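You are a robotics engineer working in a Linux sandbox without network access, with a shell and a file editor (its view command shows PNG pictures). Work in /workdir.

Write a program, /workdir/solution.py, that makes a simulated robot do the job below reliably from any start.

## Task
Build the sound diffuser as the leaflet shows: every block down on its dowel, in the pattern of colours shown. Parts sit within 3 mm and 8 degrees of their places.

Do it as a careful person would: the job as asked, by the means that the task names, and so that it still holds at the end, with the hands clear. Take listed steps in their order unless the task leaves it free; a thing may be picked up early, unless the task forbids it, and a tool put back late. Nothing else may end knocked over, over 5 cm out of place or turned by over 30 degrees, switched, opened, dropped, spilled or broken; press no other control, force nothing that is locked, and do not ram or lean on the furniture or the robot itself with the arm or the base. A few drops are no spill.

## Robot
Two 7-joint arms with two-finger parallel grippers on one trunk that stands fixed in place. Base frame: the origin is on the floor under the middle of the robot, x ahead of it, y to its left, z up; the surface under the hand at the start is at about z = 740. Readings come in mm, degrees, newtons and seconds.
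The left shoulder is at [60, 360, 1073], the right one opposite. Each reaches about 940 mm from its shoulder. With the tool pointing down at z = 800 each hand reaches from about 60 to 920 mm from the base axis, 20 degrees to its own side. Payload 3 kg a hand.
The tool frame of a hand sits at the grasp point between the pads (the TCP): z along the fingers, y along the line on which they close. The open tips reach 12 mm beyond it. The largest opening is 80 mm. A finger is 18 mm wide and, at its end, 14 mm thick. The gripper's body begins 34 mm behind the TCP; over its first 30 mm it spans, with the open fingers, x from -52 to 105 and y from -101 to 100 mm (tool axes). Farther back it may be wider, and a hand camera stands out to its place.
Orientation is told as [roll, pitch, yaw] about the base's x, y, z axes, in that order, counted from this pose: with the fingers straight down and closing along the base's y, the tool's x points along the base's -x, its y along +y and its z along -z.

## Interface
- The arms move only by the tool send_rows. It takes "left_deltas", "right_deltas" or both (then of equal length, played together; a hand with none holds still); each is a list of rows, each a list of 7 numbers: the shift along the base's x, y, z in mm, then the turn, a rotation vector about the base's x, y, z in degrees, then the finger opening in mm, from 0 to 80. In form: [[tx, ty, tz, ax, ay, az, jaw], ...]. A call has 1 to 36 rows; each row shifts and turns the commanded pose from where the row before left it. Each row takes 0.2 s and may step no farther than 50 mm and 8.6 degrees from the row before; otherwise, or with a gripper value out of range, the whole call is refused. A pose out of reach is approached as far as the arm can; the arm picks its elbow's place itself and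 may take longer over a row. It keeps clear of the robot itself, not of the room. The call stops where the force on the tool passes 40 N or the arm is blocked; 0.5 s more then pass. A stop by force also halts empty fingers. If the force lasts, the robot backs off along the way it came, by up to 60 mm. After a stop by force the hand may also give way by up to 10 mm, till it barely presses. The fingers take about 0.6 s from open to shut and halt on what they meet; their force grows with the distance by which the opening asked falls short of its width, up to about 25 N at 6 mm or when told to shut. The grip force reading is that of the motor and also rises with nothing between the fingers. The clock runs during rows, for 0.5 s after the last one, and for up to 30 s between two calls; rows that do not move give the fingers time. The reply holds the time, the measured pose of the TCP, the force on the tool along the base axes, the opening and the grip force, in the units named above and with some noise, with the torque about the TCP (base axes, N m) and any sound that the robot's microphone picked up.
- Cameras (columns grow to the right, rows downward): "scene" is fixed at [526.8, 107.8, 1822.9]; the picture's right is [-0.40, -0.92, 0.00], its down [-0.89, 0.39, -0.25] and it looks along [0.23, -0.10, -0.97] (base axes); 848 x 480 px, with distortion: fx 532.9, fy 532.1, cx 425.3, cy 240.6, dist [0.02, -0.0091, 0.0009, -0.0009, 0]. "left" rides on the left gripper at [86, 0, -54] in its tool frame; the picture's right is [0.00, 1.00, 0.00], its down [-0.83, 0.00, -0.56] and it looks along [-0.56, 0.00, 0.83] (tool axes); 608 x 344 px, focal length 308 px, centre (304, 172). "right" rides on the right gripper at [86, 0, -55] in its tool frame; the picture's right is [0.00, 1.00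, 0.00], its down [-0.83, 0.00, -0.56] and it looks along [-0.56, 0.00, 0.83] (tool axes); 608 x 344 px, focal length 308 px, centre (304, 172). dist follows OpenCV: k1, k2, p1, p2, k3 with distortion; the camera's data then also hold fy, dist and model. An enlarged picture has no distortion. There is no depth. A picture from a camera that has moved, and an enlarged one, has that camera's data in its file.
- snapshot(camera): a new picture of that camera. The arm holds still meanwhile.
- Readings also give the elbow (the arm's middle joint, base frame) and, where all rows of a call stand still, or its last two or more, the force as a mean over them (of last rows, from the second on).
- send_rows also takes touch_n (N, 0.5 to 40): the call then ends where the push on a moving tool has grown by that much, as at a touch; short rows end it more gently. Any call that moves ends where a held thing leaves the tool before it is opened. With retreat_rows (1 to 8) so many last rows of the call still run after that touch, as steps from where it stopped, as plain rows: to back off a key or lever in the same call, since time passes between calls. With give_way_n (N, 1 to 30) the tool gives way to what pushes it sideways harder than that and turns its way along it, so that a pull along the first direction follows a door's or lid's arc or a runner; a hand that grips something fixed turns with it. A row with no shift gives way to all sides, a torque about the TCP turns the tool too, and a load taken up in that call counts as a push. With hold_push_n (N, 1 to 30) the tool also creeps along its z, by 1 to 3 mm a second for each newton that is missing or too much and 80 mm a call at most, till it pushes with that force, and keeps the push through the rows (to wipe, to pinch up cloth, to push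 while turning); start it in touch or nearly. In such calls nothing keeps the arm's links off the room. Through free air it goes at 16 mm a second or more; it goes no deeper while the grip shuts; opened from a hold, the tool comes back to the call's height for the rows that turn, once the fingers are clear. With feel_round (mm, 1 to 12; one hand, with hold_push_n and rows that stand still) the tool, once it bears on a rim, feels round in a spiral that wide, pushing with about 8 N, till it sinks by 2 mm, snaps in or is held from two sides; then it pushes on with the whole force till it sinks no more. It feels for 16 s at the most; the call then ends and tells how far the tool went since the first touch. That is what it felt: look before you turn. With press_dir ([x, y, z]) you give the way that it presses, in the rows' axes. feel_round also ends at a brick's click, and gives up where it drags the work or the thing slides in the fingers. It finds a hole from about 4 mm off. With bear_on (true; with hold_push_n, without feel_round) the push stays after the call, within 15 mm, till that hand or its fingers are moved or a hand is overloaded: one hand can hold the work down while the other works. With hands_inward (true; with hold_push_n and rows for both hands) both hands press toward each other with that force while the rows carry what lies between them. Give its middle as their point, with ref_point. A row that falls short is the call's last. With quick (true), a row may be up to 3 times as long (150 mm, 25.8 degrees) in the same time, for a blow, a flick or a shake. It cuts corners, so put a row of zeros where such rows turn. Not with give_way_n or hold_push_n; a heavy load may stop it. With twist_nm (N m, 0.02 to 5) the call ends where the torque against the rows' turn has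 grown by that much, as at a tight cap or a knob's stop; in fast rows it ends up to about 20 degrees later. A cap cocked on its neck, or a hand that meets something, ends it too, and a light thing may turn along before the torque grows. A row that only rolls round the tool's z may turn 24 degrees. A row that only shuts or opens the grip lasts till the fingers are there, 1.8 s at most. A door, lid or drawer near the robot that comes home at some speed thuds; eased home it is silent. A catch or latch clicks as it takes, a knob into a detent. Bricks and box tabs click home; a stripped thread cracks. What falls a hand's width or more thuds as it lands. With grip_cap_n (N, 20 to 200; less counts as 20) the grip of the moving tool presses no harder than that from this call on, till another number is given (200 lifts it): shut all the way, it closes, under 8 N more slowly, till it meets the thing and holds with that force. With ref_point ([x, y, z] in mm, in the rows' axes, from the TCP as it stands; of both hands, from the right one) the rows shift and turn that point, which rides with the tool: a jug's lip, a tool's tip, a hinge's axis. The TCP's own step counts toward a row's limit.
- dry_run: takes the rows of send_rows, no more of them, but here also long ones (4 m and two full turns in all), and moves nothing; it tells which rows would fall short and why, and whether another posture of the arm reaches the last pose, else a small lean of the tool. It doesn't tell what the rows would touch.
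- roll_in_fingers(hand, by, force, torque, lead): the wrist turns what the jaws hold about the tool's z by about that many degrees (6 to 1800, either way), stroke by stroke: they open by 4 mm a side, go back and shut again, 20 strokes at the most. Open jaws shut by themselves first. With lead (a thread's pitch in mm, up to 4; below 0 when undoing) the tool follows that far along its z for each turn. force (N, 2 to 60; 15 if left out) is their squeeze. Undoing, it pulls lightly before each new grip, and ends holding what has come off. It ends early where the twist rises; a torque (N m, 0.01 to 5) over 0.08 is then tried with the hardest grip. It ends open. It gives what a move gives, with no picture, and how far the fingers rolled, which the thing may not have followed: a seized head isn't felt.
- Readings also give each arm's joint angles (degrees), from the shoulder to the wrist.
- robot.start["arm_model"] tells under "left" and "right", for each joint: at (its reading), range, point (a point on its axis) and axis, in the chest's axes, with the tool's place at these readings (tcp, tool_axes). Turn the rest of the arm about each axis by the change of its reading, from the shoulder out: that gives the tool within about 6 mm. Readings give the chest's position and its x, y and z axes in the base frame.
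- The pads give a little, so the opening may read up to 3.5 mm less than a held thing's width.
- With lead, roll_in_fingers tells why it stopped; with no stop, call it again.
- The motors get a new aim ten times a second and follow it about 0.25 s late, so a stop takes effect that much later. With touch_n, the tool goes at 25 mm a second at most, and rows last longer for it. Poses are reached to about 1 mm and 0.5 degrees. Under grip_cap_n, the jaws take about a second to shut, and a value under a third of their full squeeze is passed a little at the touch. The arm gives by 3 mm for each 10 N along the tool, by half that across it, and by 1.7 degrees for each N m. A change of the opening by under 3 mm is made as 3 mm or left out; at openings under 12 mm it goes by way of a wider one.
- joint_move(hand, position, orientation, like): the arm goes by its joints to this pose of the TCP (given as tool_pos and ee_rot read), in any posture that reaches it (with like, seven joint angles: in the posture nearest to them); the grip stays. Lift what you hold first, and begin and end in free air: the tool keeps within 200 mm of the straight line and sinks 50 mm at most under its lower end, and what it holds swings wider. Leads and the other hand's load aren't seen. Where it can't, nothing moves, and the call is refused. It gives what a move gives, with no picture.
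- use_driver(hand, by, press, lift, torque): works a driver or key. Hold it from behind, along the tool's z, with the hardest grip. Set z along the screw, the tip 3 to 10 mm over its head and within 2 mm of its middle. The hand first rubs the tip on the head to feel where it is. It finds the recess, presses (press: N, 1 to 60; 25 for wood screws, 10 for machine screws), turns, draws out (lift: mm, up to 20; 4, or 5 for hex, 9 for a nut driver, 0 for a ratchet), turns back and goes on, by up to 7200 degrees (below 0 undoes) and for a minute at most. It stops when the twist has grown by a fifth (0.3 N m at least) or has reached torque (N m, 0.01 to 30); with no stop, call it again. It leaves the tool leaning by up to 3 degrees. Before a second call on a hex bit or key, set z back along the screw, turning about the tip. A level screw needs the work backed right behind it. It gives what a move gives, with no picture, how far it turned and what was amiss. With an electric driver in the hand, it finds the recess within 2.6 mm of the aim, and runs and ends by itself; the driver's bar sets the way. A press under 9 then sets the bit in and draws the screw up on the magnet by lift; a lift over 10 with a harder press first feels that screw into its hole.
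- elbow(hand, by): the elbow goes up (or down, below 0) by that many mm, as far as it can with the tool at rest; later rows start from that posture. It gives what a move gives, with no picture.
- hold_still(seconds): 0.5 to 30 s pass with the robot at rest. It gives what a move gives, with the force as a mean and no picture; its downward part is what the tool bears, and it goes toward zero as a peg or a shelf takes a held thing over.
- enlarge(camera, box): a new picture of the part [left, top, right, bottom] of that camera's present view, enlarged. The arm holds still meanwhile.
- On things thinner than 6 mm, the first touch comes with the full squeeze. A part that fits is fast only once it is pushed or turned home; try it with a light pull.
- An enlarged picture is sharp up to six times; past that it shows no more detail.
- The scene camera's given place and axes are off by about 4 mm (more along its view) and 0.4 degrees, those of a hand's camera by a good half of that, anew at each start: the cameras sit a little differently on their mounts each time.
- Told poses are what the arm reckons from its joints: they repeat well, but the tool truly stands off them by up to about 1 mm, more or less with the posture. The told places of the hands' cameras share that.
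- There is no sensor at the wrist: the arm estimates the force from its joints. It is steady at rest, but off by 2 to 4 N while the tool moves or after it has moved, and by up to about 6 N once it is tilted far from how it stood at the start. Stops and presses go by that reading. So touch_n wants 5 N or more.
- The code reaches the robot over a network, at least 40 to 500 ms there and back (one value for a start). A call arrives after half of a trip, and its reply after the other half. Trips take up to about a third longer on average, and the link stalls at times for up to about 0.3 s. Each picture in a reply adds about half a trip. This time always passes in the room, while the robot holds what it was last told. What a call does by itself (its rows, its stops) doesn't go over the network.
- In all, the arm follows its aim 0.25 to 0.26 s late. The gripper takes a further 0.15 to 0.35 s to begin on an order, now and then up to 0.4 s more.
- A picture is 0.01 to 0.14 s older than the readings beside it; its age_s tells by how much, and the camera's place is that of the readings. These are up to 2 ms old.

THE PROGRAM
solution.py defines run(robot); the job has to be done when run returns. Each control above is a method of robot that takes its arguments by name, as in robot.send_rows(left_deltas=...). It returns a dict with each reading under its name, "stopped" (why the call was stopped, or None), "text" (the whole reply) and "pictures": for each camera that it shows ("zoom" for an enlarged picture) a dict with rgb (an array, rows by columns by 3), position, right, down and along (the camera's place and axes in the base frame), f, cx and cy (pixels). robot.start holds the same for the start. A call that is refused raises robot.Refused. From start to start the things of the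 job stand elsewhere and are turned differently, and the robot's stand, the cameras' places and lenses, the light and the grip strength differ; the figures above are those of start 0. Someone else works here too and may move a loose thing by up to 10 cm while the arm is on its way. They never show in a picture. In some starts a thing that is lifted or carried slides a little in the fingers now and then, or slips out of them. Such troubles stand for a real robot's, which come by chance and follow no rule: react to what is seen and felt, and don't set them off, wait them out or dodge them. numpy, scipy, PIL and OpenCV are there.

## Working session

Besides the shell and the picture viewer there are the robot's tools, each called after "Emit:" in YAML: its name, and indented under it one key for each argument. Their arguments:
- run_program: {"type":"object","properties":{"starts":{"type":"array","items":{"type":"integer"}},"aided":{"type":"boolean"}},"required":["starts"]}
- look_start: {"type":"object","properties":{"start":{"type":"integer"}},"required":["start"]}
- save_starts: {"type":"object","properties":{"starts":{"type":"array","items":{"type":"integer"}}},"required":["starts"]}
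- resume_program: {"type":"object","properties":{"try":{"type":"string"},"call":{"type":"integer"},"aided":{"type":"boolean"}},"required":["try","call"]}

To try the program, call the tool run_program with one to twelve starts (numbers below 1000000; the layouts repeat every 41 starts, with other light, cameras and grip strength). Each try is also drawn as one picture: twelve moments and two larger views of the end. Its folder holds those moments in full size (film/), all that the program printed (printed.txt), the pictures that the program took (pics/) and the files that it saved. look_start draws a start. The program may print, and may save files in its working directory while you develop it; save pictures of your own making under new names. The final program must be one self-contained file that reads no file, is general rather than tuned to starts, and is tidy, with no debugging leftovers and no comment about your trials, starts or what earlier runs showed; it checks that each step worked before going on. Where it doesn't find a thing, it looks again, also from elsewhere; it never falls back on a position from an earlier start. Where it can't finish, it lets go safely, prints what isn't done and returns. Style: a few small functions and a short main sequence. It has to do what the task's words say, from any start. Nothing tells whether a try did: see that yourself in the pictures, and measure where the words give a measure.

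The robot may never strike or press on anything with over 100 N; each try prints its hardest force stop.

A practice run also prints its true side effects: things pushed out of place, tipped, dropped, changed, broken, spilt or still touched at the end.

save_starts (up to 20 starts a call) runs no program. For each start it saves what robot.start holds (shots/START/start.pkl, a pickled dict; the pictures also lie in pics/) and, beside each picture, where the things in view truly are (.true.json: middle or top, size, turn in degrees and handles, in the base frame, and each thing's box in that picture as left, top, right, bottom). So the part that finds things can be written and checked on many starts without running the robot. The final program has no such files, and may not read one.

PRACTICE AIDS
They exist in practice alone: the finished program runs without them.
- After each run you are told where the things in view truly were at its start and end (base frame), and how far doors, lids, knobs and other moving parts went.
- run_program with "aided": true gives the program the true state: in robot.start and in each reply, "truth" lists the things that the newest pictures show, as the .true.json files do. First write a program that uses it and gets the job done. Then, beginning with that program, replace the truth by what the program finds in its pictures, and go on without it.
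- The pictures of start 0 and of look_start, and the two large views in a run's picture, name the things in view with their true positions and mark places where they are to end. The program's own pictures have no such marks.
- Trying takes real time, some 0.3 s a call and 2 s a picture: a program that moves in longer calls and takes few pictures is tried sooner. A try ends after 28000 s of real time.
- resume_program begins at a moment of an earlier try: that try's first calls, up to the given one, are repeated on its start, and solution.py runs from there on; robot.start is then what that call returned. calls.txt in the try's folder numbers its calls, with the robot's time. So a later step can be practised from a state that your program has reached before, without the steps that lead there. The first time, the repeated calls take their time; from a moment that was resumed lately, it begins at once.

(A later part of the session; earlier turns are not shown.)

Emit:
run_program:
  starts: [35,76,93,156,79,78,75,66]

```text
start 35: the program ran to its end; ended at 1086 s after 431 calls; force stops 0; side effects: none; picture: runs/028_start35/film.png
truly, at the start (base frame, mm): diffuser frame middle [670.0, -82.0, 755.0], turned 80.0 degrees; cream block middle [568.0, 277.0, 763.0], turned 160.0 degrees; orange block middle [593.0, -498.0, 775.0], turned -36.0 degrees; cream block middle [437.0, 268.0, 755.0], turned 146.0 degrees; blue block middle [723.0, 314.0, 788.0], turned -156.0 degrees; brown block middle [737.0, 245.0, 800.0], turned 130.0 degrees; orange block middle [679.0, -309.0, 775.0], turned 179.0 degrees; orange block middle [660.0, 235.0, 775.0], turned -83.0 degrees; brown block middle [723.0, -407.0, 800.0], turned -28.0 degrees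; blue block middle [747.0, -336.0, 788.0], turned 73.0 degrees; cream block middle [425.0, -290.0, 755.0], turned -79.0 degrees; orange block middle [647.0, 315.0, 775.0], turned -111.0 degrees; blue block middle [683.0, -495.0, 788.0], turned 32.0 degrees; blue block middle [652.0, 172.0, 788.0], turned -105.0 degrees; cream block middle [359.0, 84.0, 755.0], turned 33.0 degrees; brown block middle [758.0, -499.0, 800.0], turned -87.0 degrees
truly, at the end (base frame, mm): diffuser frame middle [598.0, -83.0, 755.0], turned 80.0 degrees; cream block middle [587.0, 24.0, 770.0], turned 80.0 degrees; orange block middle [621.0, -24.0, 782.0], turned 80.0 degrees; cream block middle [613.0, -65.0, 770.0], turned 80.0 degrees; blue block middle [627.0, 17.0, 795.0], turned 170.0 degrees; brown block middle [580.0, -17.0, 807.0], turned 80.0 degrees; orange block middle [573.0, -57.0, 782.0], turned 170.0 degrees; orange block middle [640.0, -153.0, 782.0], turned 170.0 degrees; brown block middle [599.0, -146.0, 807.0], turned -10.0 degrees; blue block middle [606.0, -105.0, 795.0], turned 80.0 degrees; cream block middle [647.0, -112.0, 770.0], turned -10.0 degrees; orange block middle [668.0, 10.0, 782.0], turned 170.0 degrees; blue block middle [551.0, -179.0, 795.0], turned -10.0 degrees; blue block middle [654.0, -72.0, 795.0], turned 170.0 degrees; cream block middle [633.0, -193.0, 770.0], turned -10.0 degrees; brown block middle [661.0, -31.0, 807.0], turned -10.0 degrees
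135 Setback: the right arm stopped in row 18 (right hand): the held thing left the tool; the commanded pose is now
431 wall 152 cpu 192 j -35..32 -13..68 -10..40 63..164 -39..22 -6..119 -185..64

start 76: the program ran to its end; ended at 1140 s after 405 calls; force stops 0; side effects: none; picture: runs/028_start76/film.png
truly, at the start (base frame, mm): diffuser frame middle [670.0, -82.0, 755.0], turned 80.0 degrees; cream block middle [568.0, 277.0, 763.0], turned 160.0 degrees; orange block middle [593.0, -498.0, 775.0], turned -36.0 degrees; cream block middle [437.0, 269.0, 755.0], turned 146.0 degrees; blue block middle [723.0, 314.0, 788.0], turned -156.0 degrees; brown block middle [737.0, 245.0, 800.0], turned 130.0 degrees; orange block middle [679.0, -309.0, 775.0], turned 179.0 degrees; orange block middle [660.0, 235.0, 775.0], turned -83.0 degrees; brown block middle [723.0, -407.0, 800.0], turned -28.0 degrees; blue block middle [747.0, -336.0, 788.0], turned 73.0 degrees; cream block middle [425.0, -290.0, 755.0], turned -79.0 degrees; orange block middle [647.0, 315.0, 775.0], turned -111.0 degrees; blue block middle [683.0, -495.0, 788.0], turned 32.0 degrees; blue block middle [652.0, 172.0, 788.0], turned -105.0 degrees; brown block middle [758.0, -499.0, 800.0], turned -87.0 degrees; orange block middle [660.0, -415.0, 775.0], turned -82.0 degrees
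truly, at the end (base frame, mm): diffuser frame middle [598.0, -83.0, 755.0], turned 81.0 degrees; cream block middle [586.0, 24.0, 770.0], turned 81.0 degrees; orange block middle [641.0, -152.0, 782.0], turned 81.0 degrees; cream block middle [614.0, -64.0, 770.0], turned 81.0 degrees; blue block middle [627.0, 17.0, 795.0], turned 171.0 degrees; brown block middle [579.0, -17.0, 807.0], turned 81.0 degrees; orange block middle [573.0, -58.0, 782.0], turned 171.0 degrees; orange block middle [621.0, -24.0, 782.0], turned -9.0 degrees; brown block middle [600.0, -145.0, 807.0], turned -9.0 degrees; blue block middle [607.0, -105.0, 795.0], turned 81.0 degrees; cream block middle [648.0, -111.0, 770.0], turned -10.0 degrees; orange block middle [668.0, 11.0, 782.0], turned 171.0 degrees; blue block middle [553.0, -180.0, 795.0], turned -9.0 degrees; blue block middle [654.0, -71.0, 795.0], turned 171.0 degrees; cream block middle [634.0, -193.0, 770.0], turned -9.0 degrees; brown block middle [661.0, -30.0, 807.0], turned -9.0 degrees
81 Setback: the right arm stopped in row 5 (right hand): the held thing left the tool; the commanded pose is now 
405 wall 189 cpu 195 j -46..36 -8..52 -6..46 68..156 -37..24 -6..119 -186..101

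start 93: the program ran to its end; ended at 2473 s after 980 calls; force stops 0; side effects: none; picture: runs/028_start93/film.png
truly, at the start (base frame, mm): diffuser frame middle [688.0, -112.0, 755.0], turned 1.0 degrees; cream block middle [614.0, 133.0, 763.0], turned -22.0 degrees; orange block middle [602.0, -488.0, 775.0], turned 99.0 degrees; cream block middle [614.0, 213.0, 763.0], turned 170.0 degrees; blue block middle [778.0, 319.0, 788.0], turned -15.0 degrees; brown block middle [677.0, 251.0, 800.0], turned 24.0 degrees; orange block middle [714.0, -328.0, 775.0], turned -92.0 degrees; orange block middle [743.0, 252.0, 775.0], turned -23.0 degrees; brown block middle [848.0, -425.0, 800.0], turned -96.0 degrees; blue block middle [791.0, -350.0, 788.0], turned -30.0 degrees; cream block middle [591.0, -315.0, 763.0], turned 31.0 degrees; orange block middle [692.0, 315.0, 775.0], turned 73.0 degrees; blue block middle [691.0, -514.0, 788.0], turned -106.0 degrees; blue block middle [687.0, 165.0, 788.0], turned -2.0 degrees; cream block middle [401.0, 307.0, 755.0], turned -40.0 degrees; brown block middle [775.0, -467.0, 800.0], turned -171.0 degrees
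truly, at the end (base frame, mm): diffuser frame middle [566.0, -53.0, 755.0], turned 0.0 degrees; cream block middle [545.0, -107.0, 770.0], turned 0.0 degrees; orange block middle [669.0, -106.0, 782.0], turned 180.0 degrees; cream block middle [463.0, -107.0, 770.0], turned -90.0 degrees; blue block middle [545.0, -66.0, 795.0], turned -89.0 degrees; brown block middle [628.0, -106.0, 807.0], turned 90.0 degrees; orange block middle [586.0, -24.0, 782.0], turned 0.0 degrees; orange block middle [504.0, -107.0, 782.0], turned -90.0 degrees; brown block middle [504.0, -66.0, 807.0], turned -90.0 degrees; blue block middle [669.0, -65.0, 795.0], turned 90.0 degrees; cream block middle [586.0, -65.0, 770.0], turned 90.0 degrees; orange block middle [463.0, -66.0, 782.0], turned -90.0 degrees; blue block middle [586.0, -106.0, 795.0], turned -90.0 degrees; blue block middle [462.0, -25.0, 795.0], turned 0.0 degrees; cream block middle [504.0, -24.0, 770.0], turned -90.0 degrees; brown block middle [627.0, -24.0, 807.0], turned 90.0 degrees
92 Setback: the left arm stopped in row 11 (left hand): the held thing left the tool; the commanded pose is now t
230 Setback: the right arm stopped in row 14 (right hand): the held thing left the tool; the commanded pose is now
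320 Setback: the right arm stopped in row 14 (right hand): the held thing left the tool; the commanded pose is now
391 Setback: the left arm stopped in row 13 (left hand): the held thing left the tool; the commanded pose is now t
546 Setback: the left arm stopped in row 5 (left hand): the held thing left the tool; the commanded pose is now th
587 Setback: the left arm stopped in row 11 (left hand): the held thing left the tool; the commanded pose is now t
628 Setback: the left arm stopped in row 7 (left hand): the held thing left the tool; the commanded pose is now th
672 Setback: the right arm fell short.
829 Setback: the right arm stopped in row 21 (right hand): the held thing left the tool; the commanded pose is now
980 wall 156 cpu 616 j -121..55 -44..75 -42..165 43..168 -39..50 -11..122 -186..101

start 156: the program ran to its end; ended at 907 s after 348 calls; force stops 0; side effects: none; picture: runs/028_start156/film.png
truly, at the start (base frame, mm): diffuser frame middle [663.0, -95.0, 755.0], turned 164.0 degrees; cream block middle [427.0, 301.0, 755.0], turned 85.0 degrees; orange block middle [360.0, -460.0, 767.0], turned 23.0 degrees; cream block middle [528.0, 65.0, 755.0], turned 5.0 degrees; blue block middle [755.0, 241.0, 788.0], turned 29.0 degrees; brown block middle [843.0, 256.0, 792.0], turned -2.0 degrees; orange block middle [671.0, -351.0, 775.0], turned -93.0 degrees; orange block middle [630.0, 212.0, 775.0], turned -166.0 degrees; brown block middle [767.0, -418.0, 800.0], turned 27.0 degrees; blue block middle [735.0, -352.0, 788.0], turned 92.0 degrees; cream block middle [470.0, -304.0, 755.0], turned 9.0 degrees; orange block middle [635.0, 317.0, 775.0], turned 105.0 degrees; blue block middle [643.0, -502.0, 788.0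], turned -98.0 degrees; blue block middle [694.0, 295.0, 788.0], turned -175.0 degrees; cream block middle [554.0, 285.0, 763.0], turned -97.0 degrees; brown block middle [753.0, -490.0, 800.0], turned -101.0 degrees
truly, at the end (base frame, mm): diffuser frame middle [559.0, -81.0, 755.0], turned 164.0 degrees; cream block middle [542.0, -64.0, 770.0], turned -16.0 degrees; orange block middle [661.0, -98.0, 782.0], turned 74.0 degrees; cream block middle [610.0, -126.0, 770.0], turned -15.0 degrees; blue block middle [463.0, -41.0, 795.0], turned -16.0 degrees; brown block middle [622.0, -86.0, 807.0], turned 75.0 degrees; orange block middle [531.0, -104.0, 782.0], turned -16.0 degrees; orange block middle [474.0, -2.0, 782.0], turned 75.0 degrees; brown block middle [491.0, -92.0, 807.0], turned 74.0 degrees; blue block middle [582.0, -75.0, 795.0], turned 74.0 degrees; cream block middle [452.0, -81.0, 770.0], turned 75.0 degrees; orange block middle [633.0, -47.0, 782.0], turned 75.0 degrees; blue block middle [650.0, -137.0, 795.0], turned -15.0 degrees; blue block middle [554.0, -25.0, 795.0], turned 164.0 degrees; cream block middle [593.0, -36.0, 770.0], turned 164.0 degrees; brown block middle [570.0, -115.0, 807.0], turned -106.0 degrees
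348 wall 173 cpu 152 j -31..49 -17..65 -12..34 52..165 -34..19 17..117 -174..73

start 79: the program ran to its end; ended at 1015 s after 365 calls; force stops 0; side effects: none; picture: runs/028_start79/film.png
truly, at the start (base frame, mm): diffuser frame middle [677.0, -74.0, 755.0], turned -14.0 degrees; cream block middle [612.0, 369.0, 763.0], turned -86.0 degrees; orange block middle [449.0, -339.0, 767.0], turned -173.0 degrees; cream block middle [503.0, 244.0, 755.0], turned -106.0 degrees; blue block middle [795.0, 376.0, 788.0], turned 59.0 degrees; brown block middle [808.0, 285.0, 800.0], turned -94.0 degrees; orange block middle [722.0, -286.0, 775.0], turned -97.0 degrees; orange block middle [708.0, 258.0, 775.0], turned -6.0 degrees; brown block middle [813.0, -409.0, 800.0], turned -159.0 degrees; blue block middle [784.0, -272.0, 788.0], turned -174.0 degrees; cream block middle [596.0, -281.0, 763.0], turned -158.0 degrees; orange block middle [691.0, 322.0, 775.0], turned 162.0 degrees; blue block middle [693.0, -431.0, 788.0], turned 24.0 degrees; blue block middle [710.0, 201.0, 788.0], turned -92.0 degrees; cream block middle [581.0, 303.0, 763.0], turned 105.0 degrees; brown block middle [788.0, -478.0, 800.0], turned 167.0 degrees
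truly, at the end (base frame, mm): diffuser frame middle [587.0, -26.0, 755.0], turned -15.0 degrees; cream block middle [535.0, 18.0, 770.0], turned 165.0 degrees; orange block middle [673.0, -104.0, 782.0], turned -104.0 degrees; cream block middle [474.0, -52.0, 770.0], turned 166.0 degrees; blue block middle [684.0, -64.0, 795.0], turned -14.0 degrees; brown block middle [524.0, -22.0, 807.0], turned -15.0 degrees; orange block middle [484.0, -12.0, 782.0], turned -15.0 degrees; orange block middle [644.0, -54.0, 782.0], turned -14.0 degrees; brown block middle [634.0, -93.0, 807.0], turned 166.0 degrees; blue block middle [564.0, -32.0, 795.0], turned -105.0 degrees; cream block middle [554.0, -72.0, 770.0], turned -104.0 degrees; orange block middle [615.0, -3.0, 782.0], turned 75.0 degrees; blue block middle [594.0, -83.0, 795.0], turned 76.0 degrees; blue block middle [495.0, 28.0, 795.0], turned -105.0 degrees; cream block middle [694.0, -24.0, 770.0], turned -15.0 degrees; brown block middle [654.0, -14.0, 807.0], turned 166.0 degrees
365 wall 222 cpu 149 j -25..34 -10..59 -12..34 66..158 -28..14 9..117 -169..72

start 78: the program ran to its end; ended at 930 s after 372 calls; force stops 0; side effects: none; picture: runs/028_start78/film.png
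truly, at the start (base frame, mm): diffuser frame middle [759.0, -70.0, 755.0], turned -91.0 degrees; cream block middle [628.0, 322.0, 763.0], turned 148.0 degrees; orange block middle [693.0, -448.0, 775.0], turned 69.0 degrees; cream block middle [654.0, 182.0, 763.0], turned -98.0 degrees; blue block middle [871.0, 346.0, 788.0], turned -113.0 degrees; brown block middle [850.0, 268.0, 800.0], turned -93.0 degrees; orange block middle [745.0, -299.0, 775.0], turned 49.0 degrees; orange block middle [752.0, 267.0, 775.0], turned -82.0 degrees; brown block middle [871.0, -336.0, 800.0], turned -95.0 degrees; blue block middle [834.0, -254.0, 788.0], turned -82.0 degrees; cream block middle [552.0, -280.0, 755.0], turned -169.0 degrees; orange block middle [768.0, 346.0, 775.0], turned 95.0 degrees; blue block middle [776.0, -459.0, 788.0], turned 96.0 degrees; blue block middle [721.0, 188.0, 788.0], turned 159.0 degrees; cream block middle [566.0, 141.0, 755.0], turned 6.0 degrees; brown block middle [841.0, -467.0, 800.0], turned -177.0 degrees
truly, at the end (base frame, mm): diffuser frame middle [652.0, -35.0, 755.0], turned -92.0 degrees; cream block middle [602.0, 70.0, 770.0], turned 88.0 degrees; orange block middle [638.0, -96.0, 782.0], turned 178.0 degrees; cream block middle [683.0, 26.0, 770.0], turned 178.0 degrees; blue block middle [638.0, -137.0, 795.0], turned 179.0 degrees; brown block middle [682.0, -15.0, 807.0], turned -92.0 degrees; orange block middle [596.0, -136.0, 782.0], turned 89.0 degrees; orange block middle [601.0, 28.0, 782.0], turned 178.0 degrees; brown block middle [680.0, -97.0, 807.0], turned -2.0 degrees; blue block middle [641.0, -14.0, 795.0], turned -92.0 degrees; cream block middle [679.0, -138.0, 770.0], turned -91.0 degrees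; orange block middle [643.0, 69.0, 782.0], turned -2.0 degrees; blue block middle [599.0, -54.0, 795.0], turned 179.0 degrees; blue block middle [684.0, 67.0, 795.0], turned 178.0 degrees; cream block middle [600.0, -13.0, 770.0], turned -91.0 degrees; brown block middle [597.0, -95.0, 807.0], turned -91.0 degrees
56 Setback: a cream block has moved.
372 wall 191 cpu 175 j -29..40 -3..68 -18..31 52..137 -40..18 17..119 -178..94

start 75: the program ran to its end; ended at 1040 s after 386 calls; force stops 0; side effects: none; picture: runs/028_start75/film.png
truly, at the start (base frame, mm): diffuser frame middle [723.0, -35.0, 755.0], turned -167.0 degrees; cream block middle [496.0, 175.0, 755.0], turned -144.0 degrees; orange block middle [653.0, -495.0, 775.0], turned 118.0 degrees; cream block middle [598.0, 234.0, 763.0], turned -54.0 degrees; blue block middle [808.0, 369.0, 788.0], turned -81.0 degrees; brown block middle [696.0, 380.0, 800.0], turned -77.0 degrees; orange block middle [756.0, -295.0, 775.0], turned 131.0 degrees; orange block middle [740.0, 285.0, 775.0], turned 166.0 degrees; brown block middle [834.0, -378.0, 800.0], turned 166.0 degrees; blue block middle [837.0, -312.0, 788.0], turned 121.0 degrees; cream block middle [429.0, -269.0, 755.0], turned -65.0 degrees; orange block middle [678.0, 305.0, 775.0], turned -10.0 degrees; blue block middle [763.0, -495.0, 788.0], turned 87.0 degrees; blue block middle [675.0, 188.0, 788.0], turned -175.0 degrees; cream block middle [468.0, 258.0, 755.0], turned -178.0 degrees; brown block middle [842.0, -477.0, 800.0], turned 76.0 degrees
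truly, at the end (base frame, mm): diffuser frame middle [620.0, -21.0, 755.0], turned -167.0 degrees; cream block middle [526.0, -73.0, 770.0], turned -167.0 degrees; orange block middle [606.0, -54.0, 782.0], turned -167.0 degrees; cream block middle [708.0, 54.0, 770.0], turned -167.0 degrees; blue block middle [726.0, -26.0, 795.0], turned -165.0 degrees; brown block middle [647.0, -45.0, 807.0], turned -77.0 degrees; orange block middle [557.0, -24.0, 782.0], turned -167.0 degrees; orange block middle [668.0, 45.0, 782.0], turned 103.0 degrees; brown block middle [566.0, -63.0, 807.0], turned -167.0 degrees; blue block middle [517.0, -33.0, 795.0], turned 103.0 degrees; cream block middle [686.0, -35.0, 770.0], turned 13.0 degrees; orange block middle [717.0, 14.0, 782.0], turned 103.0 degrees; blue block middle [637.0, -5.0, 795.0], turned -167.0 degrees; blue block middle [588.0, 26.0, 795.0], turned 103.0 degrees; cream block middle [627.0, 35.0, 770.0], turned -167.0 degrees; brown block middle [677.0, 5.0, 807.0], turned 103.0 degrees
105 Setback: a cream block has moved.
386 wall 195 cpu 175 j -24..41 -5..62 -12..33 54..152 -32..16 9..119 -179..82

start 66: the program ran to its end; ended at 1029 s after 390 calls; force stops 0; side effects: none; picture: runs/028_start66/film.png
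truly, at the start (base frame, mm): diffuser frame middle [716.0, -35.0, 755.0], turned -97.0 degrees; cream block middle [597.0, 392.0, 763.0], turned 20.0 degrees; orange block middle [467.0, -420.0, 767.0], turned 16.0 degrees; cream block middle [518.0, 354.0, 755.0], turned -167.0 degrees; blue block middle [808.0, 369.0, 788.0], turned -81.0 degrees; brown block middle [831.0, 290.0, 800.0], turned -74.0 degrees; orange block middle [742.0, -304.0, 775.0], turned 62.0 degrees; orange block middle [725.0, 289.0, 775.0], turned 95.0 degrees; brown block middle [821.0, -370.0, 800.0], turned -91.0 degrees; blue block middle [840.0, -280.0, 788.0], turned -55.0 degrees; cream block middle [653.0, -260.0, 763.0], turned -152.0 degrees; orange block middle [710.0, 369.0, 775.0], turned -98.0 degrees; blue block middle [735.0, -473.0, 788.0], turned -169.0 degrees; blue block middle [720.0, 220.0, 788.0], turned 146.0 degrees; cream block middle [597.0, 179.0, 763.0], turned -80.0 degrees; brown block middle [818.0, -454.0, 800.0], turned -89.0 degrees
truly, at the end (base frame, mm): diffuser frame middle [644.0, -23.0, 755.0], turned -96.0 degrees; cream block middle [602.0, 85.0, 770.0], turned -6.0 degrees; orange block middle [580.0, -120.0, 782.0], turned 84.0 degrees; cream block middle [679.0, 35.0, 770.0], turned 84.0 degrees; blue block middle [683.0, 76.0, 795.0], turned -6.0 degrees; brown block middle [675.0, -6.0, 807.0], turned -6.0 degrees; orange block middle [625.0, -83.0, 782.0], turned 174.0 degrees; orange block middle [643.0, 81.0, 782.0], turned 84.0 degrees; brown block middle [666.0, -88.0, 807.0], turned -96.0 degrees; blue block middle [621.0, -124.0, 795.0], turned -6.0 degrees; cream block middle [630.0, -42.0, 770.0], turned 174.0 degrees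; orange block middle [598.0, 44.0, 782.0], turned 174.0 degrees; blue block middle [589.0, -38.0, 795.0], turned -96.0 degrees; blue block middle [634.0, -1.0, 795.0], turned 84.0 degrees; cream block middle [593.0, 3.0, 770.0], turned 174.0 degrees; brown block middle [584.0, -79.0, 807.0], turned -6.0 degrees
97 Setback: a cream block has moved.
390 wall 212 cpu 187 j -21..36 -5..64 -6..29 54..154 -31..16 12..119 -177..69
```

```bash
cd /workdir && ls && wc -l src/*.py && cat dev/build.sh && cat dev/brief.sh && cat src/a_geometry.py src/b_pictures.py
```

```text
dev
pics
runs
shots
solution.py
src
src_bak_0130
src_bak_1405
src_bak_1640
src_bak_1850
src_bak_2345
start0
view
  205 src/a_geometry.py
  182 src/b_pictures.py
  270 src/c_finding.py
   61 src/d_leaflet.py
  123 src/e_arm.py
  250 src/f_planning.py
  355 src/g_actions.py
  116 src/z_debug.py
 1562 total
#!/bin/bash
cd /workdir
if [ "$1" = dbg ]; then cat src/[a-z]_*.py > solution.py; [ -n "$2" ] && sed -i "s/^DROPS = {}/DROPS = $2/" solution.py; else cat src/[a-y]_*.py > solution.py; fi
python3 -c "import ast;ast.parse(open('solution.py').read())" && wc -l solution.py; python3 -m pyflakes solution.py 2>/dev/null | grep -v "redefinition\|z_debug" | head
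#!/bin/bash
# brief.sh run : the log without routine lines
grep -v "^   fit\|^SEATED\|^SETTLE [0-9]* [12] True\|^$\|^br \|^bl \|^or \|^cr \|^MOUNT\|^AIM\|^PULL.*\[0 0 0\]" $1/log.txt | awk '/^  mv/ && !/left the tool|reach|thud|blocked|limit/ {next} {print}' | sed 's/ wall [0-9]*//; s/(array//; s/  */ /g; s/\.[ ,]/ /g; s/stopped in row [0-9]* ([a-z]* hand): //' | cut -c1-${2:-200}
"""Builds the sound diffuser: reads the leaflet, then sets each block on its dowel.

Everything is modelled as boxes in the base frame (mm, degrees). A hand's frame has its
origin at the TCP, z back up the fingers, y along their closing line and the camera at -x.
"""
import itertools
from contextlib import suppress
from dataclasses import dataclass, field, replace

import cv2
import numpy as np
from numpy.linalg import inv, norm
from scipy.ndimage import gaussian_filter, uniform_filter
from scipy.spatial.transform import Rotation
from scipy.special import expit

TABLE, TRAY_FLOOR, TRAY_RIM = 740., 748., 754.
WIDTH = 40.
HEIGHT = {'cream': 30., 'orange': 55., 'blue': 80., 'brown': 105.}  # in the leaflet's order
ROWS, COLUMNS, PITCH = 3, 6, 41.2
FRAME_HALF, RIM = np.array([134., 72.2]), 10.
FLOOR_TOP, RIM_TOP, DOWEL_TOP = 15., 22.5, 31.  # above the table
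CELLS = list(itertools.product(range(ROWS), range(COLUMNS)))  # row 0 is at the hanger

# Colours against the table's grey: means and spreads of log R/G, log G/B, log brightness.
PALETTE = {
    'table': ((0, -.02, -.1), (.05, .07, .45)),
    'rim': ((.02, -.03, -1.1), (.08, .1, .35)),
    'paper': ((.04, .06, .55), (.05, .05, .2)),
    'felt': ((-.27, .17, -.1), (.08, .08, .4)),
    'wall': ((.75, -.45, -1.), (.15, .15, .4)),
    'brass': ((.26, .9, .25), (.05, .17, .4)),
    'cream': ((.12, .29, .3), (.055, .07, .4)),
    'orange': ((.5, .78, .1), (.08, .2, .45)),
    'blue': ((-.34, -.23, -.25), (.11, .07, .45)),
    'brown': ((.32, .28, -.65), (.1, .1, .35))}
UNSEEN = 255
SURE = .35  # least product of matching edges, matching colour and contrast for a block
MAP_STEP = 3.
MAP = np.stack(np.meshgrid(np.arange(270, 1050, MAP_STEP), np.arange(-690, 690, MAP_STEP),
                           indexing='ij'), -1)

PATIENCE = 12  # setbacks in a row before giving up
HOPELESS = -1000.
FOLDED, STRETCH = 240., 712.  # nearest and farthest that a wrist is taken from its shoulder
APPROACH, RELEASE = 10., 5.  # the fingers' opening beyond a block's width
RIM_OPENING = 28.
NUDGES = 1.3 * np.array([(0, 0, 0), (1, 1, 0), (-1, -1, 0), (1, -1, 0), (-1, 1, 0)])
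# x, y towards the hand's own side, z, pitch, yaw
VIEWPOINTS = ((600, 300, 1150, 34, 0), (720, 300, 1080, 15, 0), (730, 300, 1130, 34, 180),
              (680, 80, 1150, 34, 180))


class Setback(Exception):
    """A step did not work out; the table has to be looked over again."""


def require(condition, trouble):
    if not condition:
        raise Setback(trouble)


# ---------------------------------------------------------------- geometry

def pose(position=(0, 0, 0), angles=(0, 0, 0)):
    matrix = np.eye(4)
    matrix[:3, :3] = Rotation.from_euler('xyz', angles, degrees=True).as_matrix()
    matrix[:3, 3] = position
    return matrix


def turned(yaw):
    return pose(angles=(0, 0, yaw))


def tilted(vector):
    return pose(angles=Rotation.from_rotvec(vector).as_euler('xyz', degrees=True))


def raised(at, height):
    return pose((0, 0, height)) @ at


def at_height(at, z):
    return raised(at, z - at[2, 3])


def angles_of(at):
    return Rotation.from_matrix(at[..., :3, :3]).as_euler('xyz', degrees=True)


def turn_vector(at):
    return Rotation.from_matrix(at[:3, :3]).as_rotvec(degrees=True)


def apply(at, points):
    return np.asarray(points, float) @ at[:3, :3].T + at[:3, 3]


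def upright(at, z):
    return pose((*at[:2, 3], z), (0, 0, angles_of(at)[2]))


def lean(poses):
    return np.degrees(np.arccos(poses[..., 2, 2].clip(-1, 1)))


def unit(vectors):
    return vectors / norm(vectors, axis=-1, keepdims=True)


@dataclass(eq=False)
class Box:
    kind: str
    at: np.ndarray
    half: np.ndarray
    radius: float = 0.

    @property
    def centre(self):
        return self.at[:3, 3]

    @property
    def corners(self):
        return apply(self.at, CORNERS * self.half)


def span(kind, corner, opposite, radius=0.):
    corner, opposite = np.array(corner, float), np.array(opposite, float)
    return Box(kind, pose((corner + opposite) / 2), abs(opposite - corner) / 2, radius)


def moved(boxes, motion):
    return [replace(box, at=motion @ box.at) for box in boxes]


def block_at(colour, at):
    return Box(colour, at, np.array([WIDTH, WIDTH, HEIGHT[colour]]) / 2, 1.)


def width_in(hand, block):
    """A block's extent along the line on which the fingers close."""
    return 2 * abs(hand[:3, 1] @ block.at[:3, :3]) @ block.half


def cell_pose(cell, height):
    row, column = cell
    return pose(((column - (COLUMNS - 1) / 2) * PITCH, ((ROWS - 1) / 2 - row) * PITCH, height))


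def seat(cell, colour):
    return cell_pose(cell, FLOOR_TOP + HEIGHT[colour] / 2)


def rim_boxes(a, b, top):
    return [box for s in (-1, 1) for box in (span('rim', (-a, s * (b - RIM), 3), (a, s * b, top), .3),
                                             span('rim', (s * (a - RIM), -b, 3), (s * a, b, top), .3))]


def tray_boxes(trays):
    return trays + [box for tray in trays for box in moved(rim_boxes(*tray.half[:2], TRAY_RIM - TABLE), tray.at)]


def frame_boxes(placed):
    """The frame, hanger at +y, with the blocks that are in it."""
    a, b = FRAME_HALF
    boxes = [span('floor', (RIM - a, RIM - b, 8), (a - RIM, b - RIM, FLOOR_TOP))] + rim_boxes(a, b, RIM_TOP)
    for cell in CELLS:
        boxes.append(block_at(placed[cell], seat(cell, placed[cell])) if cell in placed else
                     Box('dowel', cell_pose(cell, DOWEL_TOP - 10), np.array([4, 4, 10.]), 3.99))
    return boxes


def finger_boxes(opening, margin=0.):
    return [span('hand', (-10 - margin, s * (opening / 2 - margin), low - margin),
                 (10 + margin, s * (opening / 2 + thick + margin), high))
            for s in (-1, 1) for low, high, thick in ((-12, 5, 14), (5, 15, 20), (15, 34, 26))]


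def hand_boxes(opening):
    return finger_boxes(opening) + [span('hand', (-22, -102, 33), (22, 102, 115)),
                                    span('hand', (28, -17, 43), (55, 17, 88)),
                                    span('hand', (-110, -16, 46), (-28, 16, 95)),
                                    span('hand', (-55, -55, 95), (55, 55, 300))]


def gaps(poses, parts, obstacles):
    """Clearance [pose, obstacle] of a body whose parts lie along its own axes."""
    at = inv(poses)[:, None] @ np.array([box.at for box in obstacles])
    axes, half = at[..., :3, :3], np.array([box.half for box in obstacles])
    spread = np.einsum('nmij,mj->nmi', abs(axes), half)
    found = []
    for part in parts:
        offset = at[..., :3, 3] - part.centre
        theirs = abs(np.einsum('nmji,nmj->nmi', axes, offset)) - half - part.half @ abs(axes)
        found.append(np.maximum(abs(offset) - part.half - spread, theirs).max(2))
    return np.min(found, 0)


CORNERS = np.array(list(itertools.product((-1, 1), repeat=3)))
EDGES = np.array([(a, b) for a, b in itertools.combinations(range(8), 2) if CORNERS[a] @ CORNERS[b] == 1])
QUARTERS = np.array([turned(90 * k) for k in range(4)])
TABLE_TOP = span('table', (0, -1000, TABLE - 50), (1500, 1000, TABLE))


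# ---------------------------------------------------------------- pictures

def camera_pose(picture):
    at = np.eye(4)
    at[:3] = np.array([picture[key] for key in ('right', 'down', 'along', 'position')]).T
    return at


def table_grey(rgb):
    pixels = cv2.GaussianBlur(rgb[:250].astype(np.float32), (0, 0), 1).reshape(-1, 3) + 3
    red, blue = -np.diff(np.log(pixels)).T
    plain = (abs(red) < .25) & (abs(blue) < .25) & (red - blue > -.2) & (pixels.max(1) > 45)
    return np.median(pixels[plain], 0)


def colour_costs(rgb, grey):
    log = np.log((rgb + 3) / grey)
    tone = np.concatenate([-np.diff(log), log.max(-1, keepdims=True)], -1)
    return {name: (((tone - mean) / spread) ** 2).sum(-1) + 2 * np.log(spread).sum()
            for name, (mean, spread) in PALETTE.items()}


class View:
    """A hand camera's picture, with its geometry and a colour name for each pixel."""

    def __init__(self, picture, camera, hand, opening, grey):
        self.hand, self.eye, self.focal, self.grey = hand, camera[:3, 3], picture['f'], grey
        lens = [[self.focal, 0, picture['cx'] - .5], [0, self.focal, picture['cy'] - .5], [0, 0, 1]]
        self.matrix = lens @ inv(camera)[:3]
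        self.fingers = moved(finger_boxes(opening, 2), hand)
        self.rgb = cv2.GaussianBlur(picture['rgb'].astype(np.float32), (0, 0), .7)
        self.light = cv2.GaussianBlur((picture['rgb'] / np.float32(255)) ** 2, (0, 0), .7)
        costs = colour_costs(cv2.GaussianBlur(self.rgb, (0, 0), .7), grey)
        self.labels = np.argmin(list(costs.values()), 0).astype(np.uint8)
        self.labels[self.covered(self.fingers)] = UNSEEN

    def project(self, points):
        image = points @ self.matrix[:, :3].T + self.matrix[:, 3]
        return image[..., :2] / np.maximum(image[..., 2:], 1)

    def rays(self, pixels):
        return unit(np.insert(pixels, 2, 1, -1) @ inv(self.matrix[:, :3]).T)

    def covered(self, boxes):
        mask = np.zeros_like(self.labels)
        for box in boxes:
            cv2.fillConvexPoly(mask, cv2.convexHull(self.project(box.corners).round().astype(np.int32)), 1)
        return mask > 0

    def shows(self, kinds):
        return np.isin(self.labels, [list(PALETTE).index(kind) for kind in kinds])

    def shows_at(self, points, kinds):
        pixels = self.project(points)
        columns, rows = pixels[self.inside(pixels)].round().astype(int).T
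        return np.isin(self.labels[rows, columns], [list(PALETTE).index(kind) for kind in kinds])

    def inside(self, pixels):
        return ((pixels > 4) & (pixels < np.array(self.labels.shape[::-1]) - 5)).all(-1)


def ray_depths(eye, points, boxes):
    """How far from the eye the ray to each point enters each box."""
    at, half = np.array([box.at for box in boxes]), np.array([box.half for box in boxes])
    start = np.einsum('mji,mj->mi', at[:, :3, :3], eye - at[:, :3, 3])
    way = np.einsum('mji,nj->nmi', at[:, :3, :3], unit(points - eye)) + 1e-9
    a, b = (-half - start) / way, (half - start) / way
    near, far = np.minimum(a, b).max(2), np.maximum(a, b).min(2)
    return np.where((near < far) & (near > 0), near, np.inf)


def outline(box, view):
    """Points and outward normals along the silhouette of a box with rounded edges."""
    eye, core = apply(inv(box.at), view.eye), box.half - box.radius
    step = 4 * norm(eye) / view.focal
    points, normals = [np.zeros((0, 3))], [np.zeros((0, 3))]
    for k, s, t in itertools.product(range(3), (-1, 1), (-1, 1)):
        i, j = (k + 1) % 3, (k + 2) % 3
        if (s * eye[i] > core[i]) != (t * eye[j] > core[j]):
            normal, edge = np.zeros(3), np.zeros((int(2 * core[k] / step), 3))
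            normal[[i, j]] = eye[j] - t * core[j], s * core[i] - eye[i]
            normal = unit(normal) * np.sign(s * normal[i] + t * normal[j])
            edge[:, [i, j]] = s * core[i], t * core[j]
            edge[:, k] = (np.arange(len(edge)) - (len(edge) - 1) / 2) * step
            points.append(edge + normal * box.radius)
            normals.append(np.tile(normal, (len(edge), 1)))
    return apply(box.at, np.vstack(points)), np.vstack(normals) @ box.at[:3, :3].T


def visible_outline(view, parts, others):
    """The outline points of the parts that stand out against something else."""
    outlines = [outline(box, view) for box in parts]
    owner = np.repeat(np.arange(len(parts)), [len(points) for points, _ in outlines])
    points, normals = map(np.vstack, zip(*outlines))
    boxes = parts + others + view.fingers
    kinds = np.array([box.kind for box in boxes])
    depth = norm(points - view.eye, axis=1)
    aside = normals * (2.5 * depth / view.focal)[:, None]
    inner, outer = (ray_depths(view.eye, points + s * aside, boxes) for s in (-1, 1))
    outer[np.arange(len(points)), owner] = np.inf
    distinct = (kinds[outer.argmin(1)] != kinds[owner]) | np.isinf(outer.min(1))
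    keep = (inner.argmin(1) == owner) & (outer.min(1) > depth - 4) & distinct
    keep &= view.inside(view.project(points))
    return points[keep], normals[keep]


def edge_profiles(view, points, normals, reach):
    """Direction across the outline at each point, and the contrast there by half pixels."""
    pixels = view.project(points)
    along = unit(view.project(points + .1 * np.cross(normals, unit(points - view.eye))) - pixels)
    across = along[:, ::-1] * (1, -1)
    line = pixels[:, None] + np.arange(-reach - 1, reach + 1.1, .5)[:, None] * across[:, None]
    light = sum(cv2.remap(view.light, (line + t * along[:, None]).astype(np.float32), None,
                          cv2.INTER_LINEAR, borderMode=cv2.BORDER_REPLICATE) for t in (-2, 0, 2)) / 3
    change = (light[:, 4:] - light[:, :-4]) / (cv2.blur(light, (25, 1))[:, 2:-2] + .03)
    return across, norm(change - change.mean(2, keepdims=True) / 2, axis=2)


def coarse_step(slopes, profiles, reach):
    """Random search for the step that brings the most outline points on to edges."""
    random, step, free = np.random.default_rng(0), np.zeros(6), abs(slopes).max(0) > 1e-3
    for spread in (1.3, .6, .3, .12):
        soft = cv2.GaussianBlur(profiles / (profiles + .15), (0, 0), max(1.5, spread * reach / 5),
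                                sigmaY=.01)
        tries = np.vstack([step, step + random.normal(size=(2000, 6)) * spread * free])
        index = np.clip(np.rint(2 * (slopes @ tries.T + reach)).astype(int), 0, 4 * reach)
        scores = np.take_along_axis(soft, index, 1).mean(0) - .002 * (tries ** 2).sum(1)
        step = tries[scores.argmax()]
    return step


def fine_step(slopes, profiles, reach, so_far):
    """Robust least squares on the strongest edges; also the share of points that lie on one."""
    index = np.clip(profiles.argmax(1), 1, profiles.shape[1] - 2)
    a, b, c = (profiles[np.arange(len(index)), index + k] for k in (-1, 0, 1))
    offset = (index + np.clip((a - c) / (2 * (a - 2 * b + c) - 1e-9), -.5, .5)) / 2 - reach
    strength, step = b * (b >= np.maximum(a, c)), np.zeros(6)
    for scale in (reach / 2, reach / 3, .5, .5):
        weight = 4 * strength ** 2 / (strength ** 2 + .01)
        weighted = slopes.T * weight / (1 + ((offset - slopes @ step) / scale) ** 2) ** 2
        step = np.linalg.solve(weighted @ slopes + np.eye(6), weighted @ offset - so_far)
    return step, np.mean((strength > .05) & (abs(offset - slopes @ step) < 1.2))


def fit(views, parts, at, doubt, others=(), reach=10):
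    """Pose of a body, guessed as `at` give or take `doubt`, and how well its edges match."""
    change, support = np.zeros(6), 0.

    def posed(units):
        return at @ pose(*(units * doubt).reshape(2, 3))

    for stage, search in enumerate((reach, 4, 2, 2)):
        now, slopes, profiles = posed(change), [], []
        nudges = [posed(change + .01 * axis) @ inv(now) for axis in np.eye(6)]
        for view in views:
            points, normals = visible_outline(view, moved(parts, now), list(others))
            if len(points):
                across, profile = edge_profiles(view, points, normals, search)
                shifts = [view.project(apply(n, points)) - view.project(points) for n in nudges]
                slopes.append(100 * (shifts * across).sum(2).T)
                profiles.append(profile)
        if sum(map(len, slopes)) < 12:
            return at, 0.
        if stage == 0:
            step = coarse_step(np.vstack(slopes), np.vstack(profiles), search)
        else:
            step, support = fine_step(np.vstack(slopes), np.vstack(profiles), search, change)
        change = change + step
    return posed(change), support


def true_mount(pictures, mount, grey):
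    """The camera's place on the hand, corrected by where it sees the open fingers' pads."""
    views = [View(picture, mount, np.eye(4), 80, grey) for picture in pictures]
    for view in views:
        view.fingers = [span('pad', (-12, -40, -17), (18, 40, 8))]
    pads = [span('pad', (-6.3, s * 30, -12), (13.5, s * 51.3, 2.6), .1) for s in (-1, 1)]
    guesses = [pose(depth * mount[:3, 2]) for depth in range(-9, 10, 3)]
    error, support = max((fit(views, pads, guess, (2, 2, 2, 0, 0, 0), reach=24) for guess in guesses),
                         key=lambda result: result[1])
    require(support > .5, 'the fingers do not show clearly')
    return inv(error) @ mount
```

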